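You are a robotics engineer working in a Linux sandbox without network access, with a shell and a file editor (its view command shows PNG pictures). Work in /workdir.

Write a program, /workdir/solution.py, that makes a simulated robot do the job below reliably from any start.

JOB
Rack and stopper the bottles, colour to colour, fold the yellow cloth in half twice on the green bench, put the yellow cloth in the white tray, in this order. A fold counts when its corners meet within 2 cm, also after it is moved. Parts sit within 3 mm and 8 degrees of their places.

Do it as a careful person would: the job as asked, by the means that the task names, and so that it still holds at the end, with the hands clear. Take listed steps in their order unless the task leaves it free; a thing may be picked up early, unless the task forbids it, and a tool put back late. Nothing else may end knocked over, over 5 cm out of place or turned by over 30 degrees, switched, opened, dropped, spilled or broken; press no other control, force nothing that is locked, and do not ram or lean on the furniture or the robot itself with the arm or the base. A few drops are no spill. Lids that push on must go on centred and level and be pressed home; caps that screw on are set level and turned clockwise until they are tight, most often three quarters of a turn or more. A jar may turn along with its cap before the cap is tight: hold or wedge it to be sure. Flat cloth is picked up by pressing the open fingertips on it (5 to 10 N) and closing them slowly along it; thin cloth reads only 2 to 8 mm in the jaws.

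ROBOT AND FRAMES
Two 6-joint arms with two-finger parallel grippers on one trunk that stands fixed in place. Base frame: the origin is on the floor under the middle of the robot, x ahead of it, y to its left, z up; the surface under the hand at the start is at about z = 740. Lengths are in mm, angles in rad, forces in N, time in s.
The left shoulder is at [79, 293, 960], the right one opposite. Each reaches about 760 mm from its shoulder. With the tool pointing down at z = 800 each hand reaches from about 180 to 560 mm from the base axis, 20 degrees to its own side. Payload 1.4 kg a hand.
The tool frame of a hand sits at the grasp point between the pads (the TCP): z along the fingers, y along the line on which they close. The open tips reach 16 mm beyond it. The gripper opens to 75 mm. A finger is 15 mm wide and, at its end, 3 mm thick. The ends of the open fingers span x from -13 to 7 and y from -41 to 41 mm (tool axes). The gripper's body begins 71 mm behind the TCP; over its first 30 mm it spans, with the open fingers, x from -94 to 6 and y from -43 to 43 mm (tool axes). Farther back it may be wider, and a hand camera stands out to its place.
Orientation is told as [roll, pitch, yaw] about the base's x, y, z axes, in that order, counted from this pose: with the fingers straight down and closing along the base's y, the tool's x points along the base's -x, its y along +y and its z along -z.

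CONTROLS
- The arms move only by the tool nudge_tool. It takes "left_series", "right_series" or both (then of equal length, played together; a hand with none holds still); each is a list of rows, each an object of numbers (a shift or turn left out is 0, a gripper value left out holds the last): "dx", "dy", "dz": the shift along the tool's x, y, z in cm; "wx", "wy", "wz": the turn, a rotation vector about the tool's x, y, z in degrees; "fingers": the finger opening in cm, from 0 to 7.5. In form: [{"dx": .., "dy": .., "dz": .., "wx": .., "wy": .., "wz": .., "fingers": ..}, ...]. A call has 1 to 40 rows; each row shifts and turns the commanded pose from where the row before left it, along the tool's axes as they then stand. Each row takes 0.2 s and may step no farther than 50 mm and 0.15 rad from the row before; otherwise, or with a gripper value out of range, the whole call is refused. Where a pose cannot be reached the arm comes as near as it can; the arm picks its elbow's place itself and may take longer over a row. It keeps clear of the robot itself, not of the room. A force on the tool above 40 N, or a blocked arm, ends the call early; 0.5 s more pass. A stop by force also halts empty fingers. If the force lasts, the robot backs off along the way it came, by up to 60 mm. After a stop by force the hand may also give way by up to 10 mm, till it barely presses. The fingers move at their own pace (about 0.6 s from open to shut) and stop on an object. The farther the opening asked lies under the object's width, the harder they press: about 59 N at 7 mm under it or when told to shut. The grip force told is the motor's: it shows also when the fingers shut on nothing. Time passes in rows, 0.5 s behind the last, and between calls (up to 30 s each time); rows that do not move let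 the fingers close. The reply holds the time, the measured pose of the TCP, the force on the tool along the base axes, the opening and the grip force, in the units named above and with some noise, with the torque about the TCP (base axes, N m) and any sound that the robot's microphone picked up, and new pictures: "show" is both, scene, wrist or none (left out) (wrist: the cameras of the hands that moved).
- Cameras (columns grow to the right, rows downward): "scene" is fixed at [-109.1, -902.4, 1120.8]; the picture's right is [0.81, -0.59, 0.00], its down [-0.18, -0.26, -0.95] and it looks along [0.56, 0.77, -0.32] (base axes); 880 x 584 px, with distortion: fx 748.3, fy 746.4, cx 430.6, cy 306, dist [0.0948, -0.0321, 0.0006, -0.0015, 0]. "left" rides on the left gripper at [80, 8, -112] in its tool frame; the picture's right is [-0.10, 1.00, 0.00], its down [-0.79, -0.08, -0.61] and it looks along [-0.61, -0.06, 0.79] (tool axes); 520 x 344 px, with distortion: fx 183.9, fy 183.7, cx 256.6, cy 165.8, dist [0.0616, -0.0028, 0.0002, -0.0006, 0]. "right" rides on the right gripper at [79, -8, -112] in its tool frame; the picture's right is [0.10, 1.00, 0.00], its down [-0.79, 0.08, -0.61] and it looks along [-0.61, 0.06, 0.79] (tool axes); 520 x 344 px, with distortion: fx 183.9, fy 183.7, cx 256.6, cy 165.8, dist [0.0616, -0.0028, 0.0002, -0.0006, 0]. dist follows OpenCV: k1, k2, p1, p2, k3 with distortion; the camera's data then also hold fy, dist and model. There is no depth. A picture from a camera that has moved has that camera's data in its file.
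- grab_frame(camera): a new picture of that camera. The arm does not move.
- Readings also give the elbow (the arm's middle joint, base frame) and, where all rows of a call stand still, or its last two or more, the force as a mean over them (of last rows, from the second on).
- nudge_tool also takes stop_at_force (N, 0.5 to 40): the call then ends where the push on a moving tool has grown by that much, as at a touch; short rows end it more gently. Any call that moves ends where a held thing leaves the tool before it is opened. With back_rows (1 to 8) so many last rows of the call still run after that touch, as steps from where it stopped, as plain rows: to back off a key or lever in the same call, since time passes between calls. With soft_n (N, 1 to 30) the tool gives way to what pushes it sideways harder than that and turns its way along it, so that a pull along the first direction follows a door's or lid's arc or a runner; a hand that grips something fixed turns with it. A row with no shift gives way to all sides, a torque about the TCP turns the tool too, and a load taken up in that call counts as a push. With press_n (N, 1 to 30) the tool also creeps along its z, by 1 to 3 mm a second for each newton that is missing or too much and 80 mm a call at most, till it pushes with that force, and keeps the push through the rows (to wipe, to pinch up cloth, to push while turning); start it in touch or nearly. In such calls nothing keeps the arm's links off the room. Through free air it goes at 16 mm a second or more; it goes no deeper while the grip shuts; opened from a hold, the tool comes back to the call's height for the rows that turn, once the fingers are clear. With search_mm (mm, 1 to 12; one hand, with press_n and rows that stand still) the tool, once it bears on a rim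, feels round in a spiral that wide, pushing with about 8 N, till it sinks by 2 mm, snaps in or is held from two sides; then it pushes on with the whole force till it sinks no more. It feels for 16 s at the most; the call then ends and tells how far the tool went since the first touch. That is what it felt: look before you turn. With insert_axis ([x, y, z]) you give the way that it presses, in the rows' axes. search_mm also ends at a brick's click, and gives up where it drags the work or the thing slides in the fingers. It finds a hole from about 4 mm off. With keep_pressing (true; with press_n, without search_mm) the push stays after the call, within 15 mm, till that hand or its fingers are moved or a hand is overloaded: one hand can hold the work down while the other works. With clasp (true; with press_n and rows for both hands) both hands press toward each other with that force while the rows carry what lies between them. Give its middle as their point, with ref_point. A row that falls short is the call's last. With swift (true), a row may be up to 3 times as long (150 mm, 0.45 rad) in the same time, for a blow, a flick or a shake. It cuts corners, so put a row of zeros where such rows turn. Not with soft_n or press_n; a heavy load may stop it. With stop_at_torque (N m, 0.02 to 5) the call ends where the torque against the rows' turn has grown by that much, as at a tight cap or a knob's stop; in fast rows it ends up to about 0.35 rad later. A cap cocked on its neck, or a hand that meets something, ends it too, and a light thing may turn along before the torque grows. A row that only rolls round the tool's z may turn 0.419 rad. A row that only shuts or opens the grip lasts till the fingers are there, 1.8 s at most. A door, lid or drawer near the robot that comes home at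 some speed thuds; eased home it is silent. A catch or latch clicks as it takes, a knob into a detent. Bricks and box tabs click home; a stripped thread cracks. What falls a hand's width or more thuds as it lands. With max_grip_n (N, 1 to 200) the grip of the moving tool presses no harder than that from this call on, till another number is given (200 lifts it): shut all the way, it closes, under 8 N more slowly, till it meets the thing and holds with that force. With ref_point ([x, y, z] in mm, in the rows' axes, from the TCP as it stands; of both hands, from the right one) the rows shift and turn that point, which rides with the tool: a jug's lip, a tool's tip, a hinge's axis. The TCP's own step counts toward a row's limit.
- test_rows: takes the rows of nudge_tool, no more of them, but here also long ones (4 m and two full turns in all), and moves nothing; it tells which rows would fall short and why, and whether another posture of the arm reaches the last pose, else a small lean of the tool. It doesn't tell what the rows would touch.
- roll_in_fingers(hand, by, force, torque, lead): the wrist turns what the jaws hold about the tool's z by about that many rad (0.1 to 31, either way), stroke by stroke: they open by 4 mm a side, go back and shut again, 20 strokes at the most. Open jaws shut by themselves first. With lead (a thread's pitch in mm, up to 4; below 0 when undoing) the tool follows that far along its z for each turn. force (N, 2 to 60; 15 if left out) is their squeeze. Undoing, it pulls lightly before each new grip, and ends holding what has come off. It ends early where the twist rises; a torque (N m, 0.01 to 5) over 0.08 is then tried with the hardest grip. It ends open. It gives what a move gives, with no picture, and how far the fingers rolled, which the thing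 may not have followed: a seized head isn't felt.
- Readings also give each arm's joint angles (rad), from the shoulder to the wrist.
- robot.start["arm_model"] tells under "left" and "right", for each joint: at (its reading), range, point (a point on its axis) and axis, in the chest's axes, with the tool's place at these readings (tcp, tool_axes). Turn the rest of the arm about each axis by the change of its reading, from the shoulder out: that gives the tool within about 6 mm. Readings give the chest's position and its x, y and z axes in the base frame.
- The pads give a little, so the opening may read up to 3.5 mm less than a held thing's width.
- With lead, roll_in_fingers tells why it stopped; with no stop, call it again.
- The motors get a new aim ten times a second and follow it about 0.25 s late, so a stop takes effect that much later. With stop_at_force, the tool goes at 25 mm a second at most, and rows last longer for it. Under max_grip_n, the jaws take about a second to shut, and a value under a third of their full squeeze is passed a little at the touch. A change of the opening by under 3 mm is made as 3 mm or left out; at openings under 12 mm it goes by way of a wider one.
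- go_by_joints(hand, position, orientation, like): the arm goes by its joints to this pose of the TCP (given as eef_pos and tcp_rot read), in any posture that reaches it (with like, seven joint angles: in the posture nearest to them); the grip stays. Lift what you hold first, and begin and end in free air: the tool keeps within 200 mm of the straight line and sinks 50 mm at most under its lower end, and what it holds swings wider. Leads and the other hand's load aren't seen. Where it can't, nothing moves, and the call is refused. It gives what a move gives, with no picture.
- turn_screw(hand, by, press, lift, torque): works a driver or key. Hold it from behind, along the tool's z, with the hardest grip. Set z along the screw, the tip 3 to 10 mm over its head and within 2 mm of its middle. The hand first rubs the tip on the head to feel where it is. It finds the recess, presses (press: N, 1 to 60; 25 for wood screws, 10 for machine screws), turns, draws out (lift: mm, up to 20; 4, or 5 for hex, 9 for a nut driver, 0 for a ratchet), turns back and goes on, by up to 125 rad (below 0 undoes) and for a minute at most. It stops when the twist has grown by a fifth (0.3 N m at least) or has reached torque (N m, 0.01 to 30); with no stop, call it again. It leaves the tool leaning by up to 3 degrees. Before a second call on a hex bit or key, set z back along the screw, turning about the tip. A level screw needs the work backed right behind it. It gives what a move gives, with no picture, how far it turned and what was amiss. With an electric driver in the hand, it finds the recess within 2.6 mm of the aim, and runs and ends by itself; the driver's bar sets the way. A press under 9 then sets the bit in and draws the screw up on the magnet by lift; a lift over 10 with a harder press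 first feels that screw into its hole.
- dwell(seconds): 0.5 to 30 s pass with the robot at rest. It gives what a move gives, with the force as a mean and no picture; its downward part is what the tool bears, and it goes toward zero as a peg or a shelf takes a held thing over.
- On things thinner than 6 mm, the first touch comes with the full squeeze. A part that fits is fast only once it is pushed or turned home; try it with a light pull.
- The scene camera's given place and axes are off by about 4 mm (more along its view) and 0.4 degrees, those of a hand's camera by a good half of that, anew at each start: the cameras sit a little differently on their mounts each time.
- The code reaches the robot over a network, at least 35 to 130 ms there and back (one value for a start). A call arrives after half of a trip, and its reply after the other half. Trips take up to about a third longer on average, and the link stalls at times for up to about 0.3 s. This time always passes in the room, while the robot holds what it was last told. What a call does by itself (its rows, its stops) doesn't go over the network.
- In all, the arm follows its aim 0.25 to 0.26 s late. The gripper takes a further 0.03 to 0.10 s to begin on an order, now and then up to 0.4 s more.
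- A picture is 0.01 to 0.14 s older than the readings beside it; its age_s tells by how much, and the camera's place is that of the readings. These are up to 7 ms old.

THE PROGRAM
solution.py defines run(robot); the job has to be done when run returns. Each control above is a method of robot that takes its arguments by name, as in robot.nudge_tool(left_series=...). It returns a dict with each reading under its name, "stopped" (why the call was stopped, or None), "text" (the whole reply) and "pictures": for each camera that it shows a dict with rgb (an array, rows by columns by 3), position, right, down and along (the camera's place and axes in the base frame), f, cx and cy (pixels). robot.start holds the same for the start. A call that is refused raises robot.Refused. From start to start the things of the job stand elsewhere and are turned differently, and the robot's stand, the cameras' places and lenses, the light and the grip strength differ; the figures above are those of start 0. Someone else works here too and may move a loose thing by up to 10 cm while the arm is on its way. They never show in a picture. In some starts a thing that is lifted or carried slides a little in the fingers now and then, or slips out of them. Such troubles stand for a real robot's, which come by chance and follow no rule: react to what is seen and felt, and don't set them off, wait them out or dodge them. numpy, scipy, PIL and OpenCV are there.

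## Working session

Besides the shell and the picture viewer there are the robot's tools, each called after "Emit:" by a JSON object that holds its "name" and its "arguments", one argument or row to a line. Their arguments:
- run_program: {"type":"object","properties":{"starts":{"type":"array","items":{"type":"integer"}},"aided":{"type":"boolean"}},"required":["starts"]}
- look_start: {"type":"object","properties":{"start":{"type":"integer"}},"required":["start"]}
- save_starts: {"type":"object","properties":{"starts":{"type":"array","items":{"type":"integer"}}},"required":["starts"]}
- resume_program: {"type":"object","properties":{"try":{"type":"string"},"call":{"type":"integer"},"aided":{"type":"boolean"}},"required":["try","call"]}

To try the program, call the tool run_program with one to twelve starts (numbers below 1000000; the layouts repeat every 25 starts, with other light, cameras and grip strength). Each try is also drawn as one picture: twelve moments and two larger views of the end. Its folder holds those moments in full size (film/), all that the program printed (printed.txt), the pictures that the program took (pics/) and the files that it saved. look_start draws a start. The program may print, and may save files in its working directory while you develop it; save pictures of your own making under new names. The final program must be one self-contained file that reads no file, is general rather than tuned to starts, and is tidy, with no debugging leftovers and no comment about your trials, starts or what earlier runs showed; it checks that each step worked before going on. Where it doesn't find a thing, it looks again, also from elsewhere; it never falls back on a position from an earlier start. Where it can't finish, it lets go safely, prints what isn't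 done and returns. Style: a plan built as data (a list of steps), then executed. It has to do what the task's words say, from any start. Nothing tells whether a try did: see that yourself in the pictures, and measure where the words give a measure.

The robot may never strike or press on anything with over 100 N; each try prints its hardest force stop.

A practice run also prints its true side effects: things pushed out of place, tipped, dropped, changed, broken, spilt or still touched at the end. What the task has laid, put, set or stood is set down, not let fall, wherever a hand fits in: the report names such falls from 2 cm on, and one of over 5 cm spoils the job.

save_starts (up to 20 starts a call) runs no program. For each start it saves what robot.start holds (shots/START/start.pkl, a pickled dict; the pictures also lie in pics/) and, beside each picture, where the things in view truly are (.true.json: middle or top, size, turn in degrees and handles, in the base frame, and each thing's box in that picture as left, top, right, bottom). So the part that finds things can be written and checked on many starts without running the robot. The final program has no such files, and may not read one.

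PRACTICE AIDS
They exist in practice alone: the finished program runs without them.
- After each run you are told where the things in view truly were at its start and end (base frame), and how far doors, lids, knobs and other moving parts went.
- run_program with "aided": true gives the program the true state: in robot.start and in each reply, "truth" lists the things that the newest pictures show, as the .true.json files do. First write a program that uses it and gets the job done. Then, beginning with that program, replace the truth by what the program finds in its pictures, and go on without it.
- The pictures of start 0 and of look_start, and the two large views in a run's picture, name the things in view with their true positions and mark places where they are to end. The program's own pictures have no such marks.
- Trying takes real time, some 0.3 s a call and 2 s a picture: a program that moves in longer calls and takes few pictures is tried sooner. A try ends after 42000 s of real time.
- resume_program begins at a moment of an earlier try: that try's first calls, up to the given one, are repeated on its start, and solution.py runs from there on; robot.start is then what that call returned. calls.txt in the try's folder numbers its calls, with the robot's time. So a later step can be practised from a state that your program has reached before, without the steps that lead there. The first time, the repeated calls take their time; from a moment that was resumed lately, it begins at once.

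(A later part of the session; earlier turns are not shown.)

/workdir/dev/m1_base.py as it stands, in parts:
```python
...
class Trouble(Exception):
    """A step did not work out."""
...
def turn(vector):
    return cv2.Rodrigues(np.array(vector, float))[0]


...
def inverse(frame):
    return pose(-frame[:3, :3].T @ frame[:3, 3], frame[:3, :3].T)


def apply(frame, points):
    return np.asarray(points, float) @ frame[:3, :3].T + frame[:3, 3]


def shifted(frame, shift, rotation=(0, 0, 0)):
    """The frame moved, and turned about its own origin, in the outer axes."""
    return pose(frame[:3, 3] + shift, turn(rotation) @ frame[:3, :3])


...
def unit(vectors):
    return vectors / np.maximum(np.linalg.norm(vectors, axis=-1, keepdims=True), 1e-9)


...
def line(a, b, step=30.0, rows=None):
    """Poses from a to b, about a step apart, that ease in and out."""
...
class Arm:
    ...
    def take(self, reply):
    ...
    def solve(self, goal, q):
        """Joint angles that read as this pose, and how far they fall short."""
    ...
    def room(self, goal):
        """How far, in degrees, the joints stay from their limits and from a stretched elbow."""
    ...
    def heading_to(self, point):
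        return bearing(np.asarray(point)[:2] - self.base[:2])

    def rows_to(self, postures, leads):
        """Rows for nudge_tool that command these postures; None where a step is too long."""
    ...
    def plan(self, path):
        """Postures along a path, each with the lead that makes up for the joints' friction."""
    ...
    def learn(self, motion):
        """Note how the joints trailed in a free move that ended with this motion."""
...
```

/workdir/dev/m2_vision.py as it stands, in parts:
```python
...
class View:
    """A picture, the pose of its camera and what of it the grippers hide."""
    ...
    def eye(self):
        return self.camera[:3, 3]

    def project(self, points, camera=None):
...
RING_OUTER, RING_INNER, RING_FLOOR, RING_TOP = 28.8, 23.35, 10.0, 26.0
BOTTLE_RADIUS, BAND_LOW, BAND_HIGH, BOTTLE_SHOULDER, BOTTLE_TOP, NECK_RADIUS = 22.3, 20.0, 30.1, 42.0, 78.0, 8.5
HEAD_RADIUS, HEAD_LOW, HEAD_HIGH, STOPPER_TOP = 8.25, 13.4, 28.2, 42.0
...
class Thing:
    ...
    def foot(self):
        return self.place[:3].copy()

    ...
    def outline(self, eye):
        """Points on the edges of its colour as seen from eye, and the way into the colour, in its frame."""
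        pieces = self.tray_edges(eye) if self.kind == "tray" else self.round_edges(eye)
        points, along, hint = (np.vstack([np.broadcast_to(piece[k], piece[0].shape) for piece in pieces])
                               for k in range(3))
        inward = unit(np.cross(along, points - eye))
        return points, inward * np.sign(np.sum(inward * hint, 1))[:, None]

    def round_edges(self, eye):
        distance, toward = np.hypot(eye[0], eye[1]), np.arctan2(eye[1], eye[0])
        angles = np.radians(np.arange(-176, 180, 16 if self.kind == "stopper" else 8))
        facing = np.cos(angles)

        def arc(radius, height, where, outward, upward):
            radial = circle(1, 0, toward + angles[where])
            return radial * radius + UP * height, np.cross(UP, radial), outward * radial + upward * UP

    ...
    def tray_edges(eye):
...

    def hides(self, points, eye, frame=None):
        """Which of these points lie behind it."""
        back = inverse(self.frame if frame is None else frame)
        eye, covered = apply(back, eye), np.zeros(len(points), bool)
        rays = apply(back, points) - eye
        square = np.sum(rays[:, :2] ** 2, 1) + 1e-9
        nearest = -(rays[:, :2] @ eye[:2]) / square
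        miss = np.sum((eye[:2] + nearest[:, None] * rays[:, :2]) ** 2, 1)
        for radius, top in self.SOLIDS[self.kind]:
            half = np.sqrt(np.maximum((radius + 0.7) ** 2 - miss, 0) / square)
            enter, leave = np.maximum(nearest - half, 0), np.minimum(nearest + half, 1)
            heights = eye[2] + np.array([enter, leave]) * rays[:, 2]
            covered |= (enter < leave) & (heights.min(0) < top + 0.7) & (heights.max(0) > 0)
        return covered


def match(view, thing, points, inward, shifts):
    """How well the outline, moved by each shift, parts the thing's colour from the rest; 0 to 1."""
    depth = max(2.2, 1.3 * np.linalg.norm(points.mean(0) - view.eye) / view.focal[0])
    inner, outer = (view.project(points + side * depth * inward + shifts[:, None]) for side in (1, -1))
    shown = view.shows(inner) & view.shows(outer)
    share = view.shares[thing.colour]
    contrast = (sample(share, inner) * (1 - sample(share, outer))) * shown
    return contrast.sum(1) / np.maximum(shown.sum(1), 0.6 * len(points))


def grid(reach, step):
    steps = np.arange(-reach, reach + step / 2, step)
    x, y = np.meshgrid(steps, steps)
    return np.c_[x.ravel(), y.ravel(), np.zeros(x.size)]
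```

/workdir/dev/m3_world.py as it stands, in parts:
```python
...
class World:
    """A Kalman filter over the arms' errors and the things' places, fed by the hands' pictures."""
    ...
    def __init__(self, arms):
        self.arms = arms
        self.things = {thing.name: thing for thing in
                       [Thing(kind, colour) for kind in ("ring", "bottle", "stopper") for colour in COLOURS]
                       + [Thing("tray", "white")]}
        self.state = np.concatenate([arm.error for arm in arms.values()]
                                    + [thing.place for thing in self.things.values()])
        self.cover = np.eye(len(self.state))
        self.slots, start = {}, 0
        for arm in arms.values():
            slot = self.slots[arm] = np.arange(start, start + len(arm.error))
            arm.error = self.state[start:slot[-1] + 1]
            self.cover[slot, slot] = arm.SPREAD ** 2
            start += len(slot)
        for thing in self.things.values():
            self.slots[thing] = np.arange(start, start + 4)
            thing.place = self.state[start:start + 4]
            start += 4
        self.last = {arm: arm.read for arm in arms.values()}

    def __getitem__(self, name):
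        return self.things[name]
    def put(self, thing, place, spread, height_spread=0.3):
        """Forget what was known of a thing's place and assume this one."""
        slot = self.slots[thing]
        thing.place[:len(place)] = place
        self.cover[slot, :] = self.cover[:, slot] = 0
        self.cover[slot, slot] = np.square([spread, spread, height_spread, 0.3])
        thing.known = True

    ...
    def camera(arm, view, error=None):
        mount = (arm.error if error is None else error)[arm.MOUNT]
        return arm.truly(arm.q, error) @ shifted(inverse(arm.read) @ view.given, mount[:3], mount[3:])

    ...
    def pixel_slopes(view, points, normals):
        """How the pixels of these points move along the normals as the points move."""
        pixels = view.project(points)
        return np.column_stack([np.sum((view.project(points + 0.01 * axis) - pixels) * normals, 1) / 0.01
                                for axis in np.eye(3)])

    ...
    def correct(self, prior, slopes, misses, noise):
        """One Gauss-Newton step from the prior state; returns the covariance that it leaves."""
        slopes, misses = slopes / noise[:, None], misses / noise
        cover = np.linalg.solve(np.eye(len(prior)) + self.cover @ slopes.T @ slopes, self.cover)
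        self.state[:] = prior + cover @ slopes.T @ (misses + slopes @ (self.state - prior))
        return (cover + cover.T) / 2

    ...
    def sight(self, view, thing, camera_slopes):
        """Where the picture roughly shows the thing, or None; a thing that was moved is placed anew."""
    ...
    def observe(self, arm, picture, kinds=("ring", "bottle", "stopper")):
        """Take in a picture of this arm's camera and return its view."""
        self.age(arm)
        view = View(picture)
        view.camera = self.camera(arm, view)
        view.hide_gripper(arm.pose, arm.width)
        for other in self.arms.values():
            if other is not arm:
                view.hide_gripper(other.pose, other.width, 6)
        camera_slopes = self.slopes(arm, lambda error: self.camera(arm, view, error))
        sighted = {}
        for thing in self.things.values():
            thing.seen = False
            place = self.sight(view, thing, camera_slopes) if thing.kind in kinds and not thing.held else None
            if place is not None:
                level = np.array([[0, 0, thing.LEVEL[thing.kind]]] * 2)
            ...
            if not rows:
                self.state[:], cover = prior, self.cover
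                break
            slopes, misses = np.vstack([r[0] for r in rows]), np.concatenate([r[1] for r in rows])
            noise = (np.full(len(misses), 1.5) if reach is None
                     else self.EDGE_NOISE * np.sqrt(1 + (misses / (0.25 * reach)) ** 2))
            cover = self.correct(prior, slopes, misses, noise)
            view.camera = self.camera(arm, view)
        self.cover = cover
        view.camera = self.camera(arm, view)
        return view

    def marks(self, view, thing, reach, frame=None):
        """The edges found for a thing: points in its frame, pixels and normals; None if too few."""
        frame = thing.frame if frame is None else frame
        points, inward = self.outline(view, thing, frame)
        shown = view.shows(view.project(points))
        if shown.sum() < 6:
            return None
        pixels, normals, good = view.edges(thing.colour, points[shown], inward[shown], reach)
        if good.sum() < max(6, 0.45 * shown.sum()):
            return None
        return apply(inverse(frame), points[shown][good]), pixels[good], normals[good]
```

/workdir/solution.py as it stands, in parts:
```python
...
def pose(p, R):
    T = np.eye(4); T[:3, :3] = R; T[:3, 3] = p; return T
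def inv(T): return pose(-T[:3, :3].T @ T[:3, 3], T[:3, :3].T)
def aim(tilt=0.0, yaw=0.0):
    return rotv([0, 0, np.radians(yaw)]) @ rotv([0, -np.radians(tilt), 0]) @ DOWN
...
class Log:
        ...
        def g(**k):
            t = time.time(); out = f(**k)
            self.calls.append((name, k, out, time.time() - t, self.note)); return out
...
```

```bash
cd /workdir/dev && python3 - <<'EOF'
s=open('m2_vision.py').read()
s=s.replace('''def match(view''','''def finger_outline(width, eye):
    """Points on the outline of both fingertips in the tool frame, and the way into the fingers."""
    depths, pieces = np.linspace(12, -6, 7), []
    edges = [(np.c_[np.full(7, 6.7), np.linspace(2.8, 6.0, 7), depths], (0, 0.15, -1), (0, -1, 0)),
             (np.c_[np.linspace(-8.0, -22.2, 7), np.zeros(7), depths], (-0.7, 0, -1), (0, 1, 0)),
             (np.array([[5.7, 1.2, 16], [5.7, 1.8, 16]]), (0, 1, 0), (-1, 0, 0))]
    for points, along, hint in edges:
        for mirror in np.array([[1, 1, 1], [1, -1, 1]]):
            pieces.append(((points + [0, width / 2, 0]) * mirror, along * mirror, hint * mirror))
    return joined(pieces, eye)


def joined(pieces, eye):
    """One outline from pieces of points, their direction and a hint at the inner side."""
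    points, along, hint = (np.vstack([np.broadcast_to(piece[k], piece[0].shape) for piece in pieces])
                           for k in range(3))
    inward = unit(np.cross(along, points - eye))
    return points, inward * np.sign(np.sum(inward * hint, 1))[:, None]


def match(view''')
a=s.index('        pieces = self.tray_edges(eye) if'); b=s.index('    def round_edges')
s=s[:a]+'        return joined(self.tray_edges(eye) if self.kind == "tray" else self.round_edges(eye), eye)\n\n'+s[b:]
s=s.replace('''    def hides(self, points''','''    def hides(self, points''')
s=s.replace('''def finger_outline''','''class Load:
    """A thing in the fingers and its pose in the tool frame."""

    def __init__(self, thing, frame):
        self.thing, self.frame = thing, frame
        self.cover = np.diag(np.square([0.5, 0.5, 0.5, 0.008, 0.012, 0.008]))
        self.seen = self.slid = False


def finger_outline''',1)
open('m2_vision.py','w').write(s)
s=open('m3_world.py').read()
s=s.replace('''        self.last = {arm: arm.read for arm in arms.values()}
''','''        self.last = {arm: arm.read for arm in arms.values()}
        self.mounted = set()
''')
s=s.replace('''        view = View(picture)
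        view.camera = self.camera(arm, view)
''','''        view = View(picture)
        if arm not in self.mounted and arm.width > 70:
            self.find_mount(arm, view)
        view.camera = self.camera(arm, view)
''')
s=s.replace('''        self.cover = cover
        view.camera = self.camera(arm, view)
        return view
''','''        self.cover = cover
        view.camera = self.camera(arm, view)
        if arm.load:
            self.find_load(arm, view)
        return view

    def find_mount(self, arm, view):
        """Tell from the fingertips in its picture how the camera sits on the hand."""
        prior, slot = self.state.copy(), self.slots[arm][arm.MOUNT]
        for reach in (6.0, 4.0, 2.0, 1.5):
            view.camera = inverse(arm.pose) @ self.camera(arm, view)
            points, inward = finger_outline(arm.width, view.eye)
            pixels, normals, good = view.edges("black", points, inward, reach)
            pull = self.pixel_slopes(view, points, normals)
            slopes = np.zeros((len(points), len(prior)))
            slopes[:, slot] = -np.c_[pull, np.cross(points - view.eye, pull)]
            misses = np.sum((pixels - view.project(points)) * normals, 1)
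            noise = np.where(good, 0.4, 1e3) * np.sqrt(1 + (misses / (0.4 * reach)) ** 2)
            cover = self.correct(prior, slopes, misses, noise)
        if np.mean(good & (np.abs(misses) < 0.5)) > 0.8:
            self.cover = cover
            self.mounted.add(arm)
        else:
            self.state[:] = prior

    def find_load(self, arm, view):
        """Measure how the held thing sits in the fingers; it may have slid."""
        load, tool = arm.load, arm.pose
        thing, middle = load.thing, UP * load.thing.LEVEL[load.thing.kind]
        centred, best = load.frame @ pose(middle), None
        shifts = grid(12, 0.75)[:, [0, 2, 1]]
        for swing in np.radians([0, -8, 8, -16, 16, -25, 25]):
            frame = shifted(centred, 0, [0, swing, 0])
            points, inward = self.outline(view, thing, tool @ frame @ pose(-middle))
            if len(points):
                scores = match(view, thing, points, inward, shifts @ tool[:3, :3].T)
                scores -= 0.012 * np.linalg.norm(shifts, axis=1) + 0.4 * abs(swing)
                if best is None or scores.max() > best[0]:
                    best = scores.max(), shifted(frame, shifts[scores.argmax()])
        load.seen = load.slid = False
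        if best is None or best[0] < 0.25:
            return
        loose = np.diag(np.square([3, 0.3, 3, 0.005, 0.1, 0.005]))
        for cover in (load.cover + 1e-4 * loose, load.cover + loose):
            frame = best[1]
            for reach in (2.5, 1.5, 1.5, 1.5):
                marks = self.marks(view, thing, reach, tool @ frame @ pose(-middle))
                if marks is None:
                    break
                points = apply(tool @ frame, marks[0] - middle)
                pull = self.pixel_slopes(view, points, marks[2]) @ tool[:3, :3]
                slopes = np.c_[pull, np.cross((marks[0] - middle) @ frame[:3, :3].T, pull)]
                misses = np.sum((marks[1] - view.project(points)) * marks[2], 1)
                noise = self.EDGE_NOISE * np.sqrt(1 + (misses / (0.25 * reach)) ** 2)
                weighted = slopes / noise[:, None]
                after = np.linalg.inv(np.linalg.inv(cover) + weighted.T @ weighted)
                change = after @ weighted.T @ ((misses + slopes @ gap(centred, frame)) / noise)
                frame = shifted(centred, change[:3], change[3:])
            load.seen = marks is not None
            if load.seen and (load.slid or change @ np.linalg.solve(cover, change) < 9):
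                load.frame, load.cover = frame @ pose(-middle), after + np.diag(np.square([0.15] * 3 + [0.003] * 3))
                return
            load.slid = True
''')
open('m3_world.py','w').write(s)
EOF
cat > m4_motion.py <<'EOF'


# ---------------------------------------------------------------- moving and looking

class Cell:
    """The robot with its two arms and what it knows of the bench."""

    def __init__(self, robot):
        self.robot = robot
        self.arms = {side: Arm(side, robot.start) for side in SIDES}
        self.left, self.right = self.arms["left"], self.arms["right"]
        self.world = World(self.arms)
        self.reply = robot.start

    def send(self, rows, **options):
        """Play the rows of each arm; True if they ran to their end."""
        self.reply = self.robot.nudge_tool(**{arm.side + "_series": series for arm, series in rows.items()},
                                           **options)
        for arm in self.arms.values():
            arm.take(self.reply)
        if self.reply["stopped"]:
            for arm in rows:
                arm.command, arm.lead = arm.read, np.zeros(6)
        return not self.reply["stopped"]

    def glide(self, paths, fingers=None, free=True, **options):
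        """Lead the tools along paths of equal length, one pose to a row."""
        plans = {arm: arm.plan(path) for arm, path in paths.items()}
        starts = {arm: arm.q for arm in paths}
        count = len(next(iter(paths.values())))
        for first in range(0, count, 40):
            rows = {}
            for arm, (postures, leads) in plans.items():
                rows[arm] = arm.rows_to(postures[first:first + 40], leads[first:first + 40])
                arm.lead = leads[first + len(rows[arm]) - 1]
                if fingers is not None:
                    rows[arm][0]["fingers"] = fingers / 10
            if not self.send(rows, **options):
                return False
        for arm, (postures, _) in plans.items():
            if free:
                arm.learn(postures[-1] - (postures[-4] if count > 3 else starts[arm]))
        return True

    def move(self, arm, *goals, step=30.0, **options):
        path = [arm.pose]
        for goal in goals:
            path += line(path[-1], goal, step)
        return self.glide({arm: path[1:]}, **options)

    def settle(self, arm, goal, point=(0, 0, 0), tolerance=0.7, tries=6):
        """Coax the joints until this point of the tool is where the goal puts it."""
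        for _ in range(tries):
            miss = apply(goal, point) - apply(arm.pose, point)
            if np.linalg.norm(miss * [1, 1, 0.4]) < tolerance and np.linalg.norm(gap(arm.pose, goal)[3:]) < 0.02:
                return True
            twist = gap(arm.pose, goal)[3:]
            weight = np.array([1, 1, 0.5, 40, 40, 25])
            tool, jacobian = arm.jacobian(arm.q)
            jacobian[:3] += np.cross(jacobian[3:].T, tool[:3, :3] @ point).T
            jacobian *= weight[:, None]
            need = np.linalg.solve(jacobian.T @ jacobian + 30 ** 2 * np.eye(6),
                                   jacobian.T @ (np.r_[miss, twist] * weight))
            stretch = arm.stretch()
            lead = np.where(need > 0, np.maximum(stretch, 0.8 * arm.lag[1]), np.minimum(stretch, 0.8 * arm.lag[0]))
            arm.lead = np.where(np.abs(need) > np.radians(0.05), lead, stretch)
            if not self.send({arm: arm.rows_to([arm.q + need / 2, arm.q + need], [arm.lead] * 2)}):
                break
        return False

    def grip(self, arms, opening, rows=2, **options):
        self.send({arm: [{"fingers": opening / 10}] + [{}] * rows for arm in arms}, **options)

    def look(self, arm, kinds=("ring", "bottle", "stopper")):
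        self.send({arm: [{}]}, show="wrist")
        return self.world.observe(arm, self.reply["pictures"][arm.side], kinds)

    def rise(self, arm, height, **options):
        """Go straight up to this height of the tool, if it is lower."""
        if arm.pose[2, 3] < height - 3:
            self.move(arm, shifted(arm.pose, UP * (height - arm.pose[2, 3])), **options)
EOF
cat > m5_bottles.py <<'EOF'


# ---------------------------------------------------------------- bottles and stoppers

CAMERA_PLACE, CAMERA_RADIUS = np.array([80.0, 0.0, -112.0]), 24.0
PAD = np.array([0.0, 0.0, 9.0])


def survey(cell, wanted):
    """Look over the bench from one place after another until the wanted things are found."""
    arm, world = cell.left, cell.world
    stations = [(390, 260), (390, 120), (390, 400), (470, 260), (470, 130), (470, 400), (330, 200), (430, 0)]
    cell.rise(arm, BENCH + 170)
    for x, y in stations:
        cell.move(arm, pose([x, y, BENCH + 185], aim(22, arm.heading_to([x, y]))), fingers=75)
        cell.look(arm)
        if all(thing.seen for thing in wanted):
            return
    if not all(thing.known for thing in wanted):
        raise Trouble("cannot find the " + ", ".join(thing.name for thing in wanted if not thing.known))


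def clearance(world, tool, width, spared):
    """How far the camera, its stalk and the fingers stay from the standing things."""
    balls = [(CAMERA_PLACE, CAMERA_RADIUS), ((45, 0, -112), 12), ((10, 0, -100), 12)]
    for side in (-1, 1):
        balls += [((0, side * (width / 2 + 2), 10), 6), ((-8, side * (width / 2 + 4), -12), 12),
                  ((-8, side * (width / 2 + 10), -42), 15), ((-35, side * (width / 2 + 5), -45), 15)]
    centres, radii = apply(tool, [ball[0] for ball in balls]), np.array([ball[1] for ball in balls])
    least = 100.0
    for thing in world.things.values():
        if thing.known and not thing.held and thing not in spared:
            for radius, top in thing.SOLIDS[thing.kind]:
                across = np.linalg.norm((centres - thing.foot)[:, :2], axis=1) - radius
                above = centres[:, 2] - thing.foot[2] - top
                least = min(least, np.min(np.hypot(np.maximum(across, 0), np.maximum(above, 0)) - radii))
    return least


def best_hold(cell, arm, thing, height, opening):
    """Tool axes to take a standing thing at this height: in reach, clear of the rest, and steep."""
    spot, choices = thing.foot + UP * height, []
    for swing in (0, -15, 15, -30, 30, -45, 45, -60, 60):
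        for tilt in range(5, 50, 5):
            axes = aim(tilt, arm.heading_to(spot) + swing)
            tool = pose(spot - axes @ PAD, axes)
            free = clearance(cell.world, tool, opening, [thing])
            cost = tilt + 0.2 * abs(swing) + 3 * max(0, 14 - free)
            choices.append((cost, tool))
    for _, tool in sorted(choices, key=lambda choice: choice[0]):
        if min(arm.room(tool), arm.room(shifted(tool, UP * 75))) > 12:
            return tool[:3, :3]
    raise Trouble(f"the {thing.name} is out of reach")


HOLDS = {"bottle": dict(height=29.0, opening=66.0, width=2 * BOTTLE_RADIUS, force=25),
         "stopper": dict(height=23.0, opening=40.0, width=2 * HEAD_RADIUS, force=25)}


def pick(cell, thing):
    """Take a standing bottle or stopper between the pads."""
    arm, world, hold = cell.left, cell.world, HOLDS[thing.kind]

    def grasp(rise=0.0):
        return pose(thing.foot + UP * (hold["height"] + rise) - axes @ PAD, axes)

    for _ in range(5):
        axes, aimed = best_hold(cell, arm, thing, hold["height"], hold["opening"]), thing.foot
        cell.rise(arm, BENCH + 140)
        back = unit(axes[:, 0] * [1, 1, 0]) * 25
        cell.move(arm, shifted(grasp(), back + UP * (BENCH + 140 - grasp()[2, 3])), fingers=hold["opening"])
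        cell.look(arm)
        if not thing.seen:
            survey(cell, [thing])
        elif np.linalg.norm(thing.foot - aimed) < 8:
            aimed = thing.foot
            cell.move(arm, grasp(55 if thing.kind == "bottle" else 35), step=20)
            cell.look(arm)
            if thing.seen and np.linalg.norm(thing.foot - aimed) < 4:
                break
    else:
        raise Trouble(f"cannot get over the {thing.name}")
    cell.move(arm, grasp(8), grasp(2), step=12)
    cell.look(arm)
    cell.settle(arm, grasp(), PAD)
    cell.grip([arm], 0, rows=5, max_grip_n=hold["force"])
    if abs(arm.width - hold["width"] + 1) > 4:
        raise Trouble(f"the fingers read {arm.width:.0f} mm on the {thing.name}")
    frame = inverse(arm.pose) @ thing.frame
    frame[1, 3] -= apply(frame, UP * hold["height"])[1]
    arm.load, thing.held = Load(thing, frame), True
    cell.look(arm)


def holding(arm):
    return arm.load is not None and abs(arm.width - HOLDS[arm.load.thing.kind]["width"] + 1) < 4


def upright_at(arm, foot, heading):
    """The tool's pose that puts the held thing upright with its foot here."""
    axis = arm.load.frame[:3, 2]
    axes = aim(np.degrees(np.arctan2(-axis[0], -axis[2])), heading)
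    axes = turn(np.cross(axes @ axis, UP)) @ axes
    return pose(foot - axes @ arm.load.frame[:3, 3], axes)


def held_foot(arm):
    return apply(arm.pose, arm.load.frame[:3, 3])


def mouth_of(seat):
    return seat.foot + UP * (RING_TOP if seat.kind == "ring" else BOTTLE_TOP)


def line_up(cell, arm, seat, heading, above, tolerance):
    """Bring the held thing over the mouth of its seat, by sight."""
    for _ in range(4):
        cell.look(arm)
        if not holding(arm):
            raise Trouble(f"the {arm.load.thing.name} slipped out")
        miss = mouth_of(seat) + UP * above - held_foot(arm)
        if np.linalg.norm(miss * [1, 1, 0.3]) < tolerance:
            return
        goal = upright_at(arm, mouth_of(seat) + UP * above, heading)
        if np.linalg.norm(miss) > 4:
            cell.move(arm, goal, step=8)
        cell.settle(arm, goal, arm.load.frame[:3, 3], 0.7 * tolerance)


def seat(cell, thing, place):
    """Carry the held thing to its ring or bottle and lower it in."""
    arm = cell.left
    depth = RING_TOP - RING_FLOOR if thing.kind == "bottle" else HEAD_LOW
    heading = arm.heading_to(place.foot)
    carry = BENCH + (58 if thing.kind == "bottle" else 112)
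    cell.move(arm, shifted(arm.pose, UP * 16), step=6)
    cell.move(arm, shifted(arm.pose, UP * (carry - held_foot(arm)[2])), step=20)
    over = np.r_[place.foot[:2], carry]
    cell.move(arm, upright_at(arm, over + unit((thing.foot - over) * [1, 0, 0]) * 55, heading),
              upright_at(arm, over, heading), step=22)
    line_up(cell, arm, place, heading, carry - mouth_of(place)[2], 3)
    for _ in range(5):
        line_up(cell, arm, place, heading, 5, 0.8)
        cell.move(arm, shifted(arm.pose, UP * (mouth_of(place)[2] - 7 - held_foot(arm)[2])), step=3, free=False)
        if held_foot(arm)[2] < mouth_of(place)[2] - 3.5:
            break
        cell.look(arm)
        cell.move(arm, shifted(arm.pose, UP * 6), step=4)
    else:
        raise Trouble(f"the {thing.name} does not go in")
    cell.move(arm, shifted(arm.pose, UP * (mouth_of(place)[2] - depth - 10 - held_foot(arm)[2])), step=4, free=False)
    cell.look(arm)
    cell.move(arm, arm.pose, free=False)
    cell.grip([arm], HOLDS[thing.kind]["width"] + 16, rows=3)
    arm.load, thing.held, thing.seat, place.guest = None, False, place, thing
    cell.world.put(thing, mouth_of(place) - UP * depth, 1.0, 0.3)
    cell.move(arm, shifted(arm.pose, UP * 10), step=5)
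    cell.look(arm)
    cell.rise(arm, BENCH + 150, step=20)
EOF
cat > hooks.py <<'EOF'


# ---- development only
import pickle, time, copy, sys, traceback, json
np.set_printoptions(suppress=True, linewidth=220, precision=1)
LOG = []; T0 = time.time()
def _caller():
    f = sys._getframe(2); names = []
    while f and len(names) < 5:
        n = f.f_code.co_name
        if n not in ('send', 'glide', '_send', '<listcomp>', 'run', 'main', '_observe') and not n.startswith('_'): names.append('%s:%d' % (n, f.f_lineno) if names else n)
        if n == 'run': break
        f = f.f_back
    return '<'.join(names[:3])
_send0 = Cell.send
NCALL = [0]
def _send(self, rows, **o):
    t = time.time(); ok = _send0(self, rows, **o); NCALL[0] += 1
    r = self.reply
    s = '#%d %.0fs %s' % (NCALL[0], r['time'], _caller())
    for a in rows:
        z = a.pose[:3, 2]
        s += ' %s%s t%.0f w%.1f F%s' % (a.side[0].upper(), a.pose[:3, 3], np.degrees(np.arccos(-z[2])), a.width, a.force.round())
        if a.load: s += ' foot%s' % held_foot(a)
    if r['stopped']: s += ' STOPPED ' + str(r['stopped'])
    extra = [l for l in r['text'].split('\n') if not l.startswith(('left_', 'right_', 'time', 'chest', 'left joints', 'right joints'))]
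    print(s, ' | '.join(extra)[:300])
    LOG.append(('send', NCALL[0], {k: v for k, v in r.items() if k != 'pictures'}, {a.side: (a.pose, a.command) for a in self.arms.values()}, {k: v for k, v in r.get('pictures', {}).items() if k == 'scene'}))
    return ok
Cell.send = _send
_observe0 = World.observe
def _plain(o):
    return dict(state=o.state.copy(), cover=o.cover.copy(), mounted=[a.side for a in o.mounted], last={a.side: v for a, v in o.last.items()},
        things={n: {k: (v.name if isinstance(v, Thing) else copy.deepcopy(v)) for k, v in vars(t).items() if k != 'place'} for n, t in o.things.items()},
        arms={s: dict(q=a.q, read=a.read, width=a.width, load=a.load and (a.load.thing.name, a.load.frame.copy(), a.load.cover.copy())) for s, a in o.arms.items()})
def _observe(self, arm, picture, *a, **k):
    LOG.append(('look', NCALL[0], arm.side, picture, _plain(self), a))
    before = arm.pose; v = _observe0(self, arm, picture, *a, **k); g = gap(before, arm.pose)
    print('   seen', ''.join('X' if t.seen else '.' for t in self.things.values()), 'corr', g[:3], np.degrees(g[3:]),
          ('load %s%s %s ax %s' % (arm.load.seen, ' SLID' * arm.load.slid, arm.load.frame[:3, 3], np.degrees((arm.pose @ arm.load.frame)[:2, 2]))) if arm.load else '')
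    return v
World.observe = _observe
def run(robot):
    LOG.append(('start', 0, robot.start))
    try: main(robot)
    except Exception: traceback.print_exc(file=sys.stdout)
    finally:
        pickle.dump(LOG, open('log.pkl', 'wb')); print('real time %.0f' % (time.time() - T0))
        print('\n' * 3000)
EOF
cat > build.sh <<'EOF'
#!/bin/bash
cd /workdir/dev
if [ "$1" = final ]; then cat m[0-9]_*.py > ../solution.py
else (cat m[0-9]_*.py | sed 's/^def run(robot):/def main(robot):/'; cat hooks.py $1) > ../solution.py; fi
python3 -m py_compile ../solution.py && wc -l ../solution.py; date
EOF
chmod +x build.sh
cat > e3.py <<'EOF'
def main(robot):
    cell = Cell(robot); W = cell.world
    survey(cell, [t for t in W.things.values() if t.kind != 'tray'])
    for kind, to in (('bottle', 'ring'), ('stopper', 'bottle')):
        for c in COLOURS:
            print('=====', c, kind, W[c + ' ' + kind].place, W[c + ' ' + to].place)
            pick(cell, W[c + ' ' + kind]); seat(cell, W[c + ' ' + kind], W[c + ' ' + to])
EOF
./build.sh e3.py
```

```text
1054 ../solution.py
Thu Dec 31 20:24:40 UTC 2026
```

Emit:
{"name": "run_program", "arguments": {
  "starts": [5]
}}

```text
start 5: the program ran to its end; ended at 92 s after 44 calls; force stops 0; side effects: bottle rack is still touched; picture: runs/004_start5/film.png
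truly, at the start (base frame, mm): bottle rack middle [440.0, 360.0, 753.0], turned -90.0 degrees; red density bottle middle [620.0, 288.0, 783.0], turned -90.0 degrees; red stopper middle [550.0, 360.0, 765.0], turned -90.0 degrees; blue density bottle middle [620.0, 432.0, 783.0], turned -90.0 degrees; blue stopper middle [550.0, 288.0, 765.0], turned -90.0 degrees; black density bottle middle [620.0, 360.0, 783.0], turned -90.0 degrees; black stopper middle [550.0, 432.0, 765.0], turned -90.0 degrees; yellow cloth middle [514.0, 40.0, 741.0], its own corners [[367.0, -126.0, 741.0], [664.0, -129.0, 742.0], [662.0, 210.0, 741.0], [364.0, 206.0, 746.0]], 100% lying open; green bench top [520.0, 40.0, 740.0], turned -90.0 degrees; cloth tray top [510.0, -290.0, 744.0], turned -90.0 degrees; white tray middle [510.0, -290.0, 752.0], turned -90.0 degrees
truly, at the end (base frame, mm): bottle rack middle [531.0, 257.0, 753.0], turned -126.0 degrees; red density bottle middle [721.0, 225.0, 783.0], turned -90.0 degrees; red stopper middle [666.0, 290.0, 765.0], turned -88.0 degrees; blue density bottle middle [722.0, 370.0, 783.0], turned -88.0 degrees; blue stopper middle [666.0, 218.0, 765.0], turned -85.0 degrees; black density bottle middle [724.0, 297.0, 783.0], turned -89.0 degrees; black stopper middle [665.0, 362.0, 765.0], turned -89.0 degrees; yellow cloth middle [514.0, 28.0, 742.0], its own corners [[366.0, -130.0, 741.0], [664.0, -130.0, 742.0], [660.0, 173.0, 741.0], [385.0, 200.0, 744.0]], 90% lying open; green bench top [520.0, 40.0, 740.0], turned -90.0 degrees; cloth tray top [510.0, -290.0, 744.0], turned -90.0 degrees; bottle tray middle [706.0, 290.0, 748.0], turned -89.0 degrees; density bottle leaflet middle [785.0, -35.0, 873.0], turned -89.0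 degrees; white tray middle [510.0, -290.0, 752.0], turned -90.0 degrees
```

```bash
cd /workdir && ls && ls dev runs runs/004_start5 && grep -v '^$' runs/004_start5/printed.txt | cut -c1-260 | head -120
```

```text
__pycache__
dev
pics
runs
shots
solution.py
start0
dev:
build.sh
cal1.py
cal2.py
cal3.py
cal4.py
cal5.py
cal6.py
dbg.py
e1.py
e2.py
e3.py
hooks.py
kin0.py
log0.py
m1_base.py
m2_vision.py
m3_world.py
m4_motion.py
m5_bottles.py
poses5.pkl
t_c.py
t_f.py
t_f2.py
t_ik.py
t_j.py
t_k.py
t_s.py
t_w.py
vis0.py

runs:
002_start5
003_start5
004_start5

runs/004_start5:
calls.txt
film
film.png
log.pkl
pics
printed.txt
solution.py
#1 4s move<survey:854 L[389.9 259.4 924.1] t22 w75.0 F[-2.  0. -1.] 
#2 5s look<survey:855 L[390.4 259.2 923.9] t22 w75.0 F[-3.  1. -0.] 
   seen X.XX..X.X. corr [ 2.3  2.6 -4.2] [-0.4  5.5 -0.1] 
#3 8s move<survey:854 L[389.1 119.6 925. ] t22 w75.0 F[-1.  1. -0.] 
#4 9s look<survey:855 L[389.1 119.5 925. ] t22 w75.0 F[-2.  2. -1.] 
   seen ..XX.XX... corr [-0.1  2.6  0.8] [ 0.2 -0.2 -1. ] 
#5 13s move<survey:854 L[392.5 400.  924.6] t22 w75.0 F[-3. -2. -1.] 
#6 14s look<survey:855 L[392.6 400.1 924.6] t22 w75.0 F[-3. -1. -1.] 
   seen XX.XXXXXX. corr [-1.  -0.9 -1.1] [-0.1  0.4 -0.4] 
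#7 17s move<survey:854 L[471.6 261.7 925.3] t22 w75.0 F[-5.  2. -1.] 
#8 18s look<survey:855 L[471.3 261.5 925.8] t22 w75.0 F[-3.  0. -1.] 
   seen .X.XXXXXX. corr [-0.6  1.   0.8] [ 0.  -0.1  0.1] 
#9 20s move<survey:854 L[470.4 129.3 925.5] t22 w75.0 F[-4.  2. -2.] 
#10 21s look<survey:855 L[470.6 129.2 926. ] t22 w75.0 F[-4.  2. -1.] 
   seen ...X.X.X.. corr [ 0.2 -0.9 -0.6] [ 0.  -0.1  0.1] 
#11 24s move<survey:854 L[467.6 399.7 925.1] t22 w75.0 F[-4. -2. -1.] 
#12 25s look<survey:855 L[467.6 399.7 925.1] t22 w75.0 F[-3. -1. -1.] 
   seen XX.XXXXXX. corr [ 0.1 -0.5 -1.4] [-0.1  0.1 -0.2] 
#13 28s move<survey:854 L[327.2 200.1 923.7] t21 w75.0 F[ 4. -0.  1.] 
#14 29s look<survey:855 L[327.1 199.9 923.8] t21 w75.0 F[2. 0. 1.] 
   seen XX.XXXXXX. corr [-0.8  0.4  0.7] [ 0.  -0.2  0.3] 
#15 30s move<survey:854 L[365.5 131.3 925.4] t22 w75.0 F[-3.  2. -0.] left hand out of reach, approached as far as the arm can: row 5 (row 5: the arm would meet the other arm; short by 23.0 mm and 0.052 rad)
#16 31s look<survey:855 L[365.5 131.3 925.5] t22 w75.0 F[-4.  3. -1.] 
   seen ...X.XXX.. corr [ 0.3 -0.2  0.6] [ 0.1  0.  -0.1] 
===== red bottle [623.2 286.9 744.   -0. ] [447.7 432.3 740.2   0. ]
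#17 36s move<pick:910 L[469.5 426.6 879.6] t20 w66.0 F[ 0.  1. -1.] 
#18 37s look<pick:911 L[469.4 427.1 879.5] t20 w66.0 F[-3. -0.  0.] 
   seen XX.XXXX.X. corr [ 0.3 -0.4 -1.4] [-0.3 -0.1 -0.1] 
#19 41s move<pick:916 L[482.8 445.9 835.9] t20 w66.0 F[-6. -1.  0.] 
#20 41s look<pick:917 L[482.8 445.8 836. ] t20 w66.0 F[-3. -0.  1.] 
   seen X...XXX.X. corr [ 0.1  2.  -0.6] [ 0.1 -0.   0.1] 
#21 43s move<rise:839<pick:908 L[379.  528.2 861.1] t19 w66.0 F[ 2.  1. -0.] 
#22 47s move<pick:910 L[470.  420.3 877.1] t19 w66.0 F[-6. -2. -1.] 
#23 48s look<pick:911 L[470.2 420.2 877.4] t19 w66.0 F[-4.  0. -0.] 
   seen XX.XXXX.X. corr [-0.1 -0.   0.5] [-0.  0.  0.] 
#24 52s move<pick:916 L[484.2 439.  832.7] t19 w66.0 F[-8. -1. -1.] 
#25 52s look<pick:917 L[484.4 438.8 832.8] t19 w66.0 F[-4.  0.  0.] 
   seen XX..XXX.X. corr [ 0.2 -0.1 -0.5] [ 0.1 -0.1  0.1] 
#26 54s move<rise:839<pick:908 L[350.1 550.  878.2] t20 w66.0 F[4. 2. 0.] 
#27 59s move<pick:910 L[470.9 414.3 875.2] t19 w66.0 F[-4. -1. -0.] 
#28 59s look<pick:911 L[470.9 414.3 875.2] t19 w66.0 F[-4. -1. -1.] 
   seen XX.XXXXXX. corr [-0.3 -0.1  0.6] [-0.1  0.1 -0.1] 
#29 63s move<pick:916 L[484.1 431.3 831.2] t19 w66.0 F[-6. -1. -0.] 
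#30 64s look<pick:917 L[484.2 431.3 831.3] t19 w66.0 F[-3. -0. -0.] 
   seen XX..XXX.X. corr [ 0.1 -0.1 -0.5] [ 0.1 -0.   0. ] 
#31 66s move<rise:839<pick:908 L[351.8 542.9 882.5] t19 w66.0 F[ 3.  2. -1.] 
#32 70s move<pick:910 L[469.4 408.  872.4] t19 w66.0 F[-8. -1. -1.] 
#33 71s look<pick:911 L[469.6 408.1 872.6] t19 w66.0 F[-4. -0. -1.] 
   seen XX.XXXXXX. corr [0.1 0.1 0.2] [-0.1 -0.   0. ] 
#34 74s move<pick:916 L[483.5 425.7 828.8] t18 w66.0 F[-1. -1.  0.] 
#35 75s look<pick:917 L[483.5 424.7 828.6] t18 w66.0 F[-4. -0.  0.] 
   seen XX.XXXXXX. corr [ 0.1 -0.6 -0.3] [ 0.1  0.  -0. ] 
#36 81s move<pick:922 L[481.2 422.2 770.1] t18 w66.1 F[-2. -1.  8.] 
#37 82s look<pick:923 L[481.2 422.2 770.1] t18 w66.1 F[-3. -1.  8.] 
   seen XX...XX... corr [-1.2 -0.4  1.8] [ 0.1 -0.1 -0.1] 
#38 83s settle<pick:924 L[515.7 371.5 772.6] t25 w66.3 F[-3.  2.  4.] 
#39 84s settle<pick:924 L[576.3 311.  791. ] t38 w66.1 F[-3.  2.  1.] 
#40 85s settle<pick:924 L[585.4 290.5 782.2] t38 w66.3 F[-7.  3.  2.] 
#41 86s settle<pick:924 L[587.2 342.4 780.9] t36 w65.8 F[-6. -4.  3.] 
#42 87s settle<pick:924 L[586.7 299.6 781.5] t37 w66.1 F[-6.  1.  1.] 
#43 88s settle<pick:924 L[585.6 287.1 781.2] t35 w66.1 F[-6.  3.  2.] 
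#44 92s grip<pick:925 L[582.2 283.5 779.2] t34 w7.1 F[-3.  3.  3.] 
Traceback (most recent call last):
  File "solution.py", line 1043, in run
    try: main(robot)
         ~~~~^^^^^^^
  File "solution.py", line 1054, in main
    pick(cell, W[c + ' ' + kind]); seat(cell, W[c + ' ' + kind], W[c + ' ' + to])
    ~~~~^^^^^^^^^^^^^^^^^^^^^^^^^
  File "solution.py", line 927, in pick
    raise Trouble(f"the fingers read {arm.width:.0f} mm on the {thing.name}")
<run_path>.Trouble: the fingers read 7 mm on the red bottle
real time 95
```

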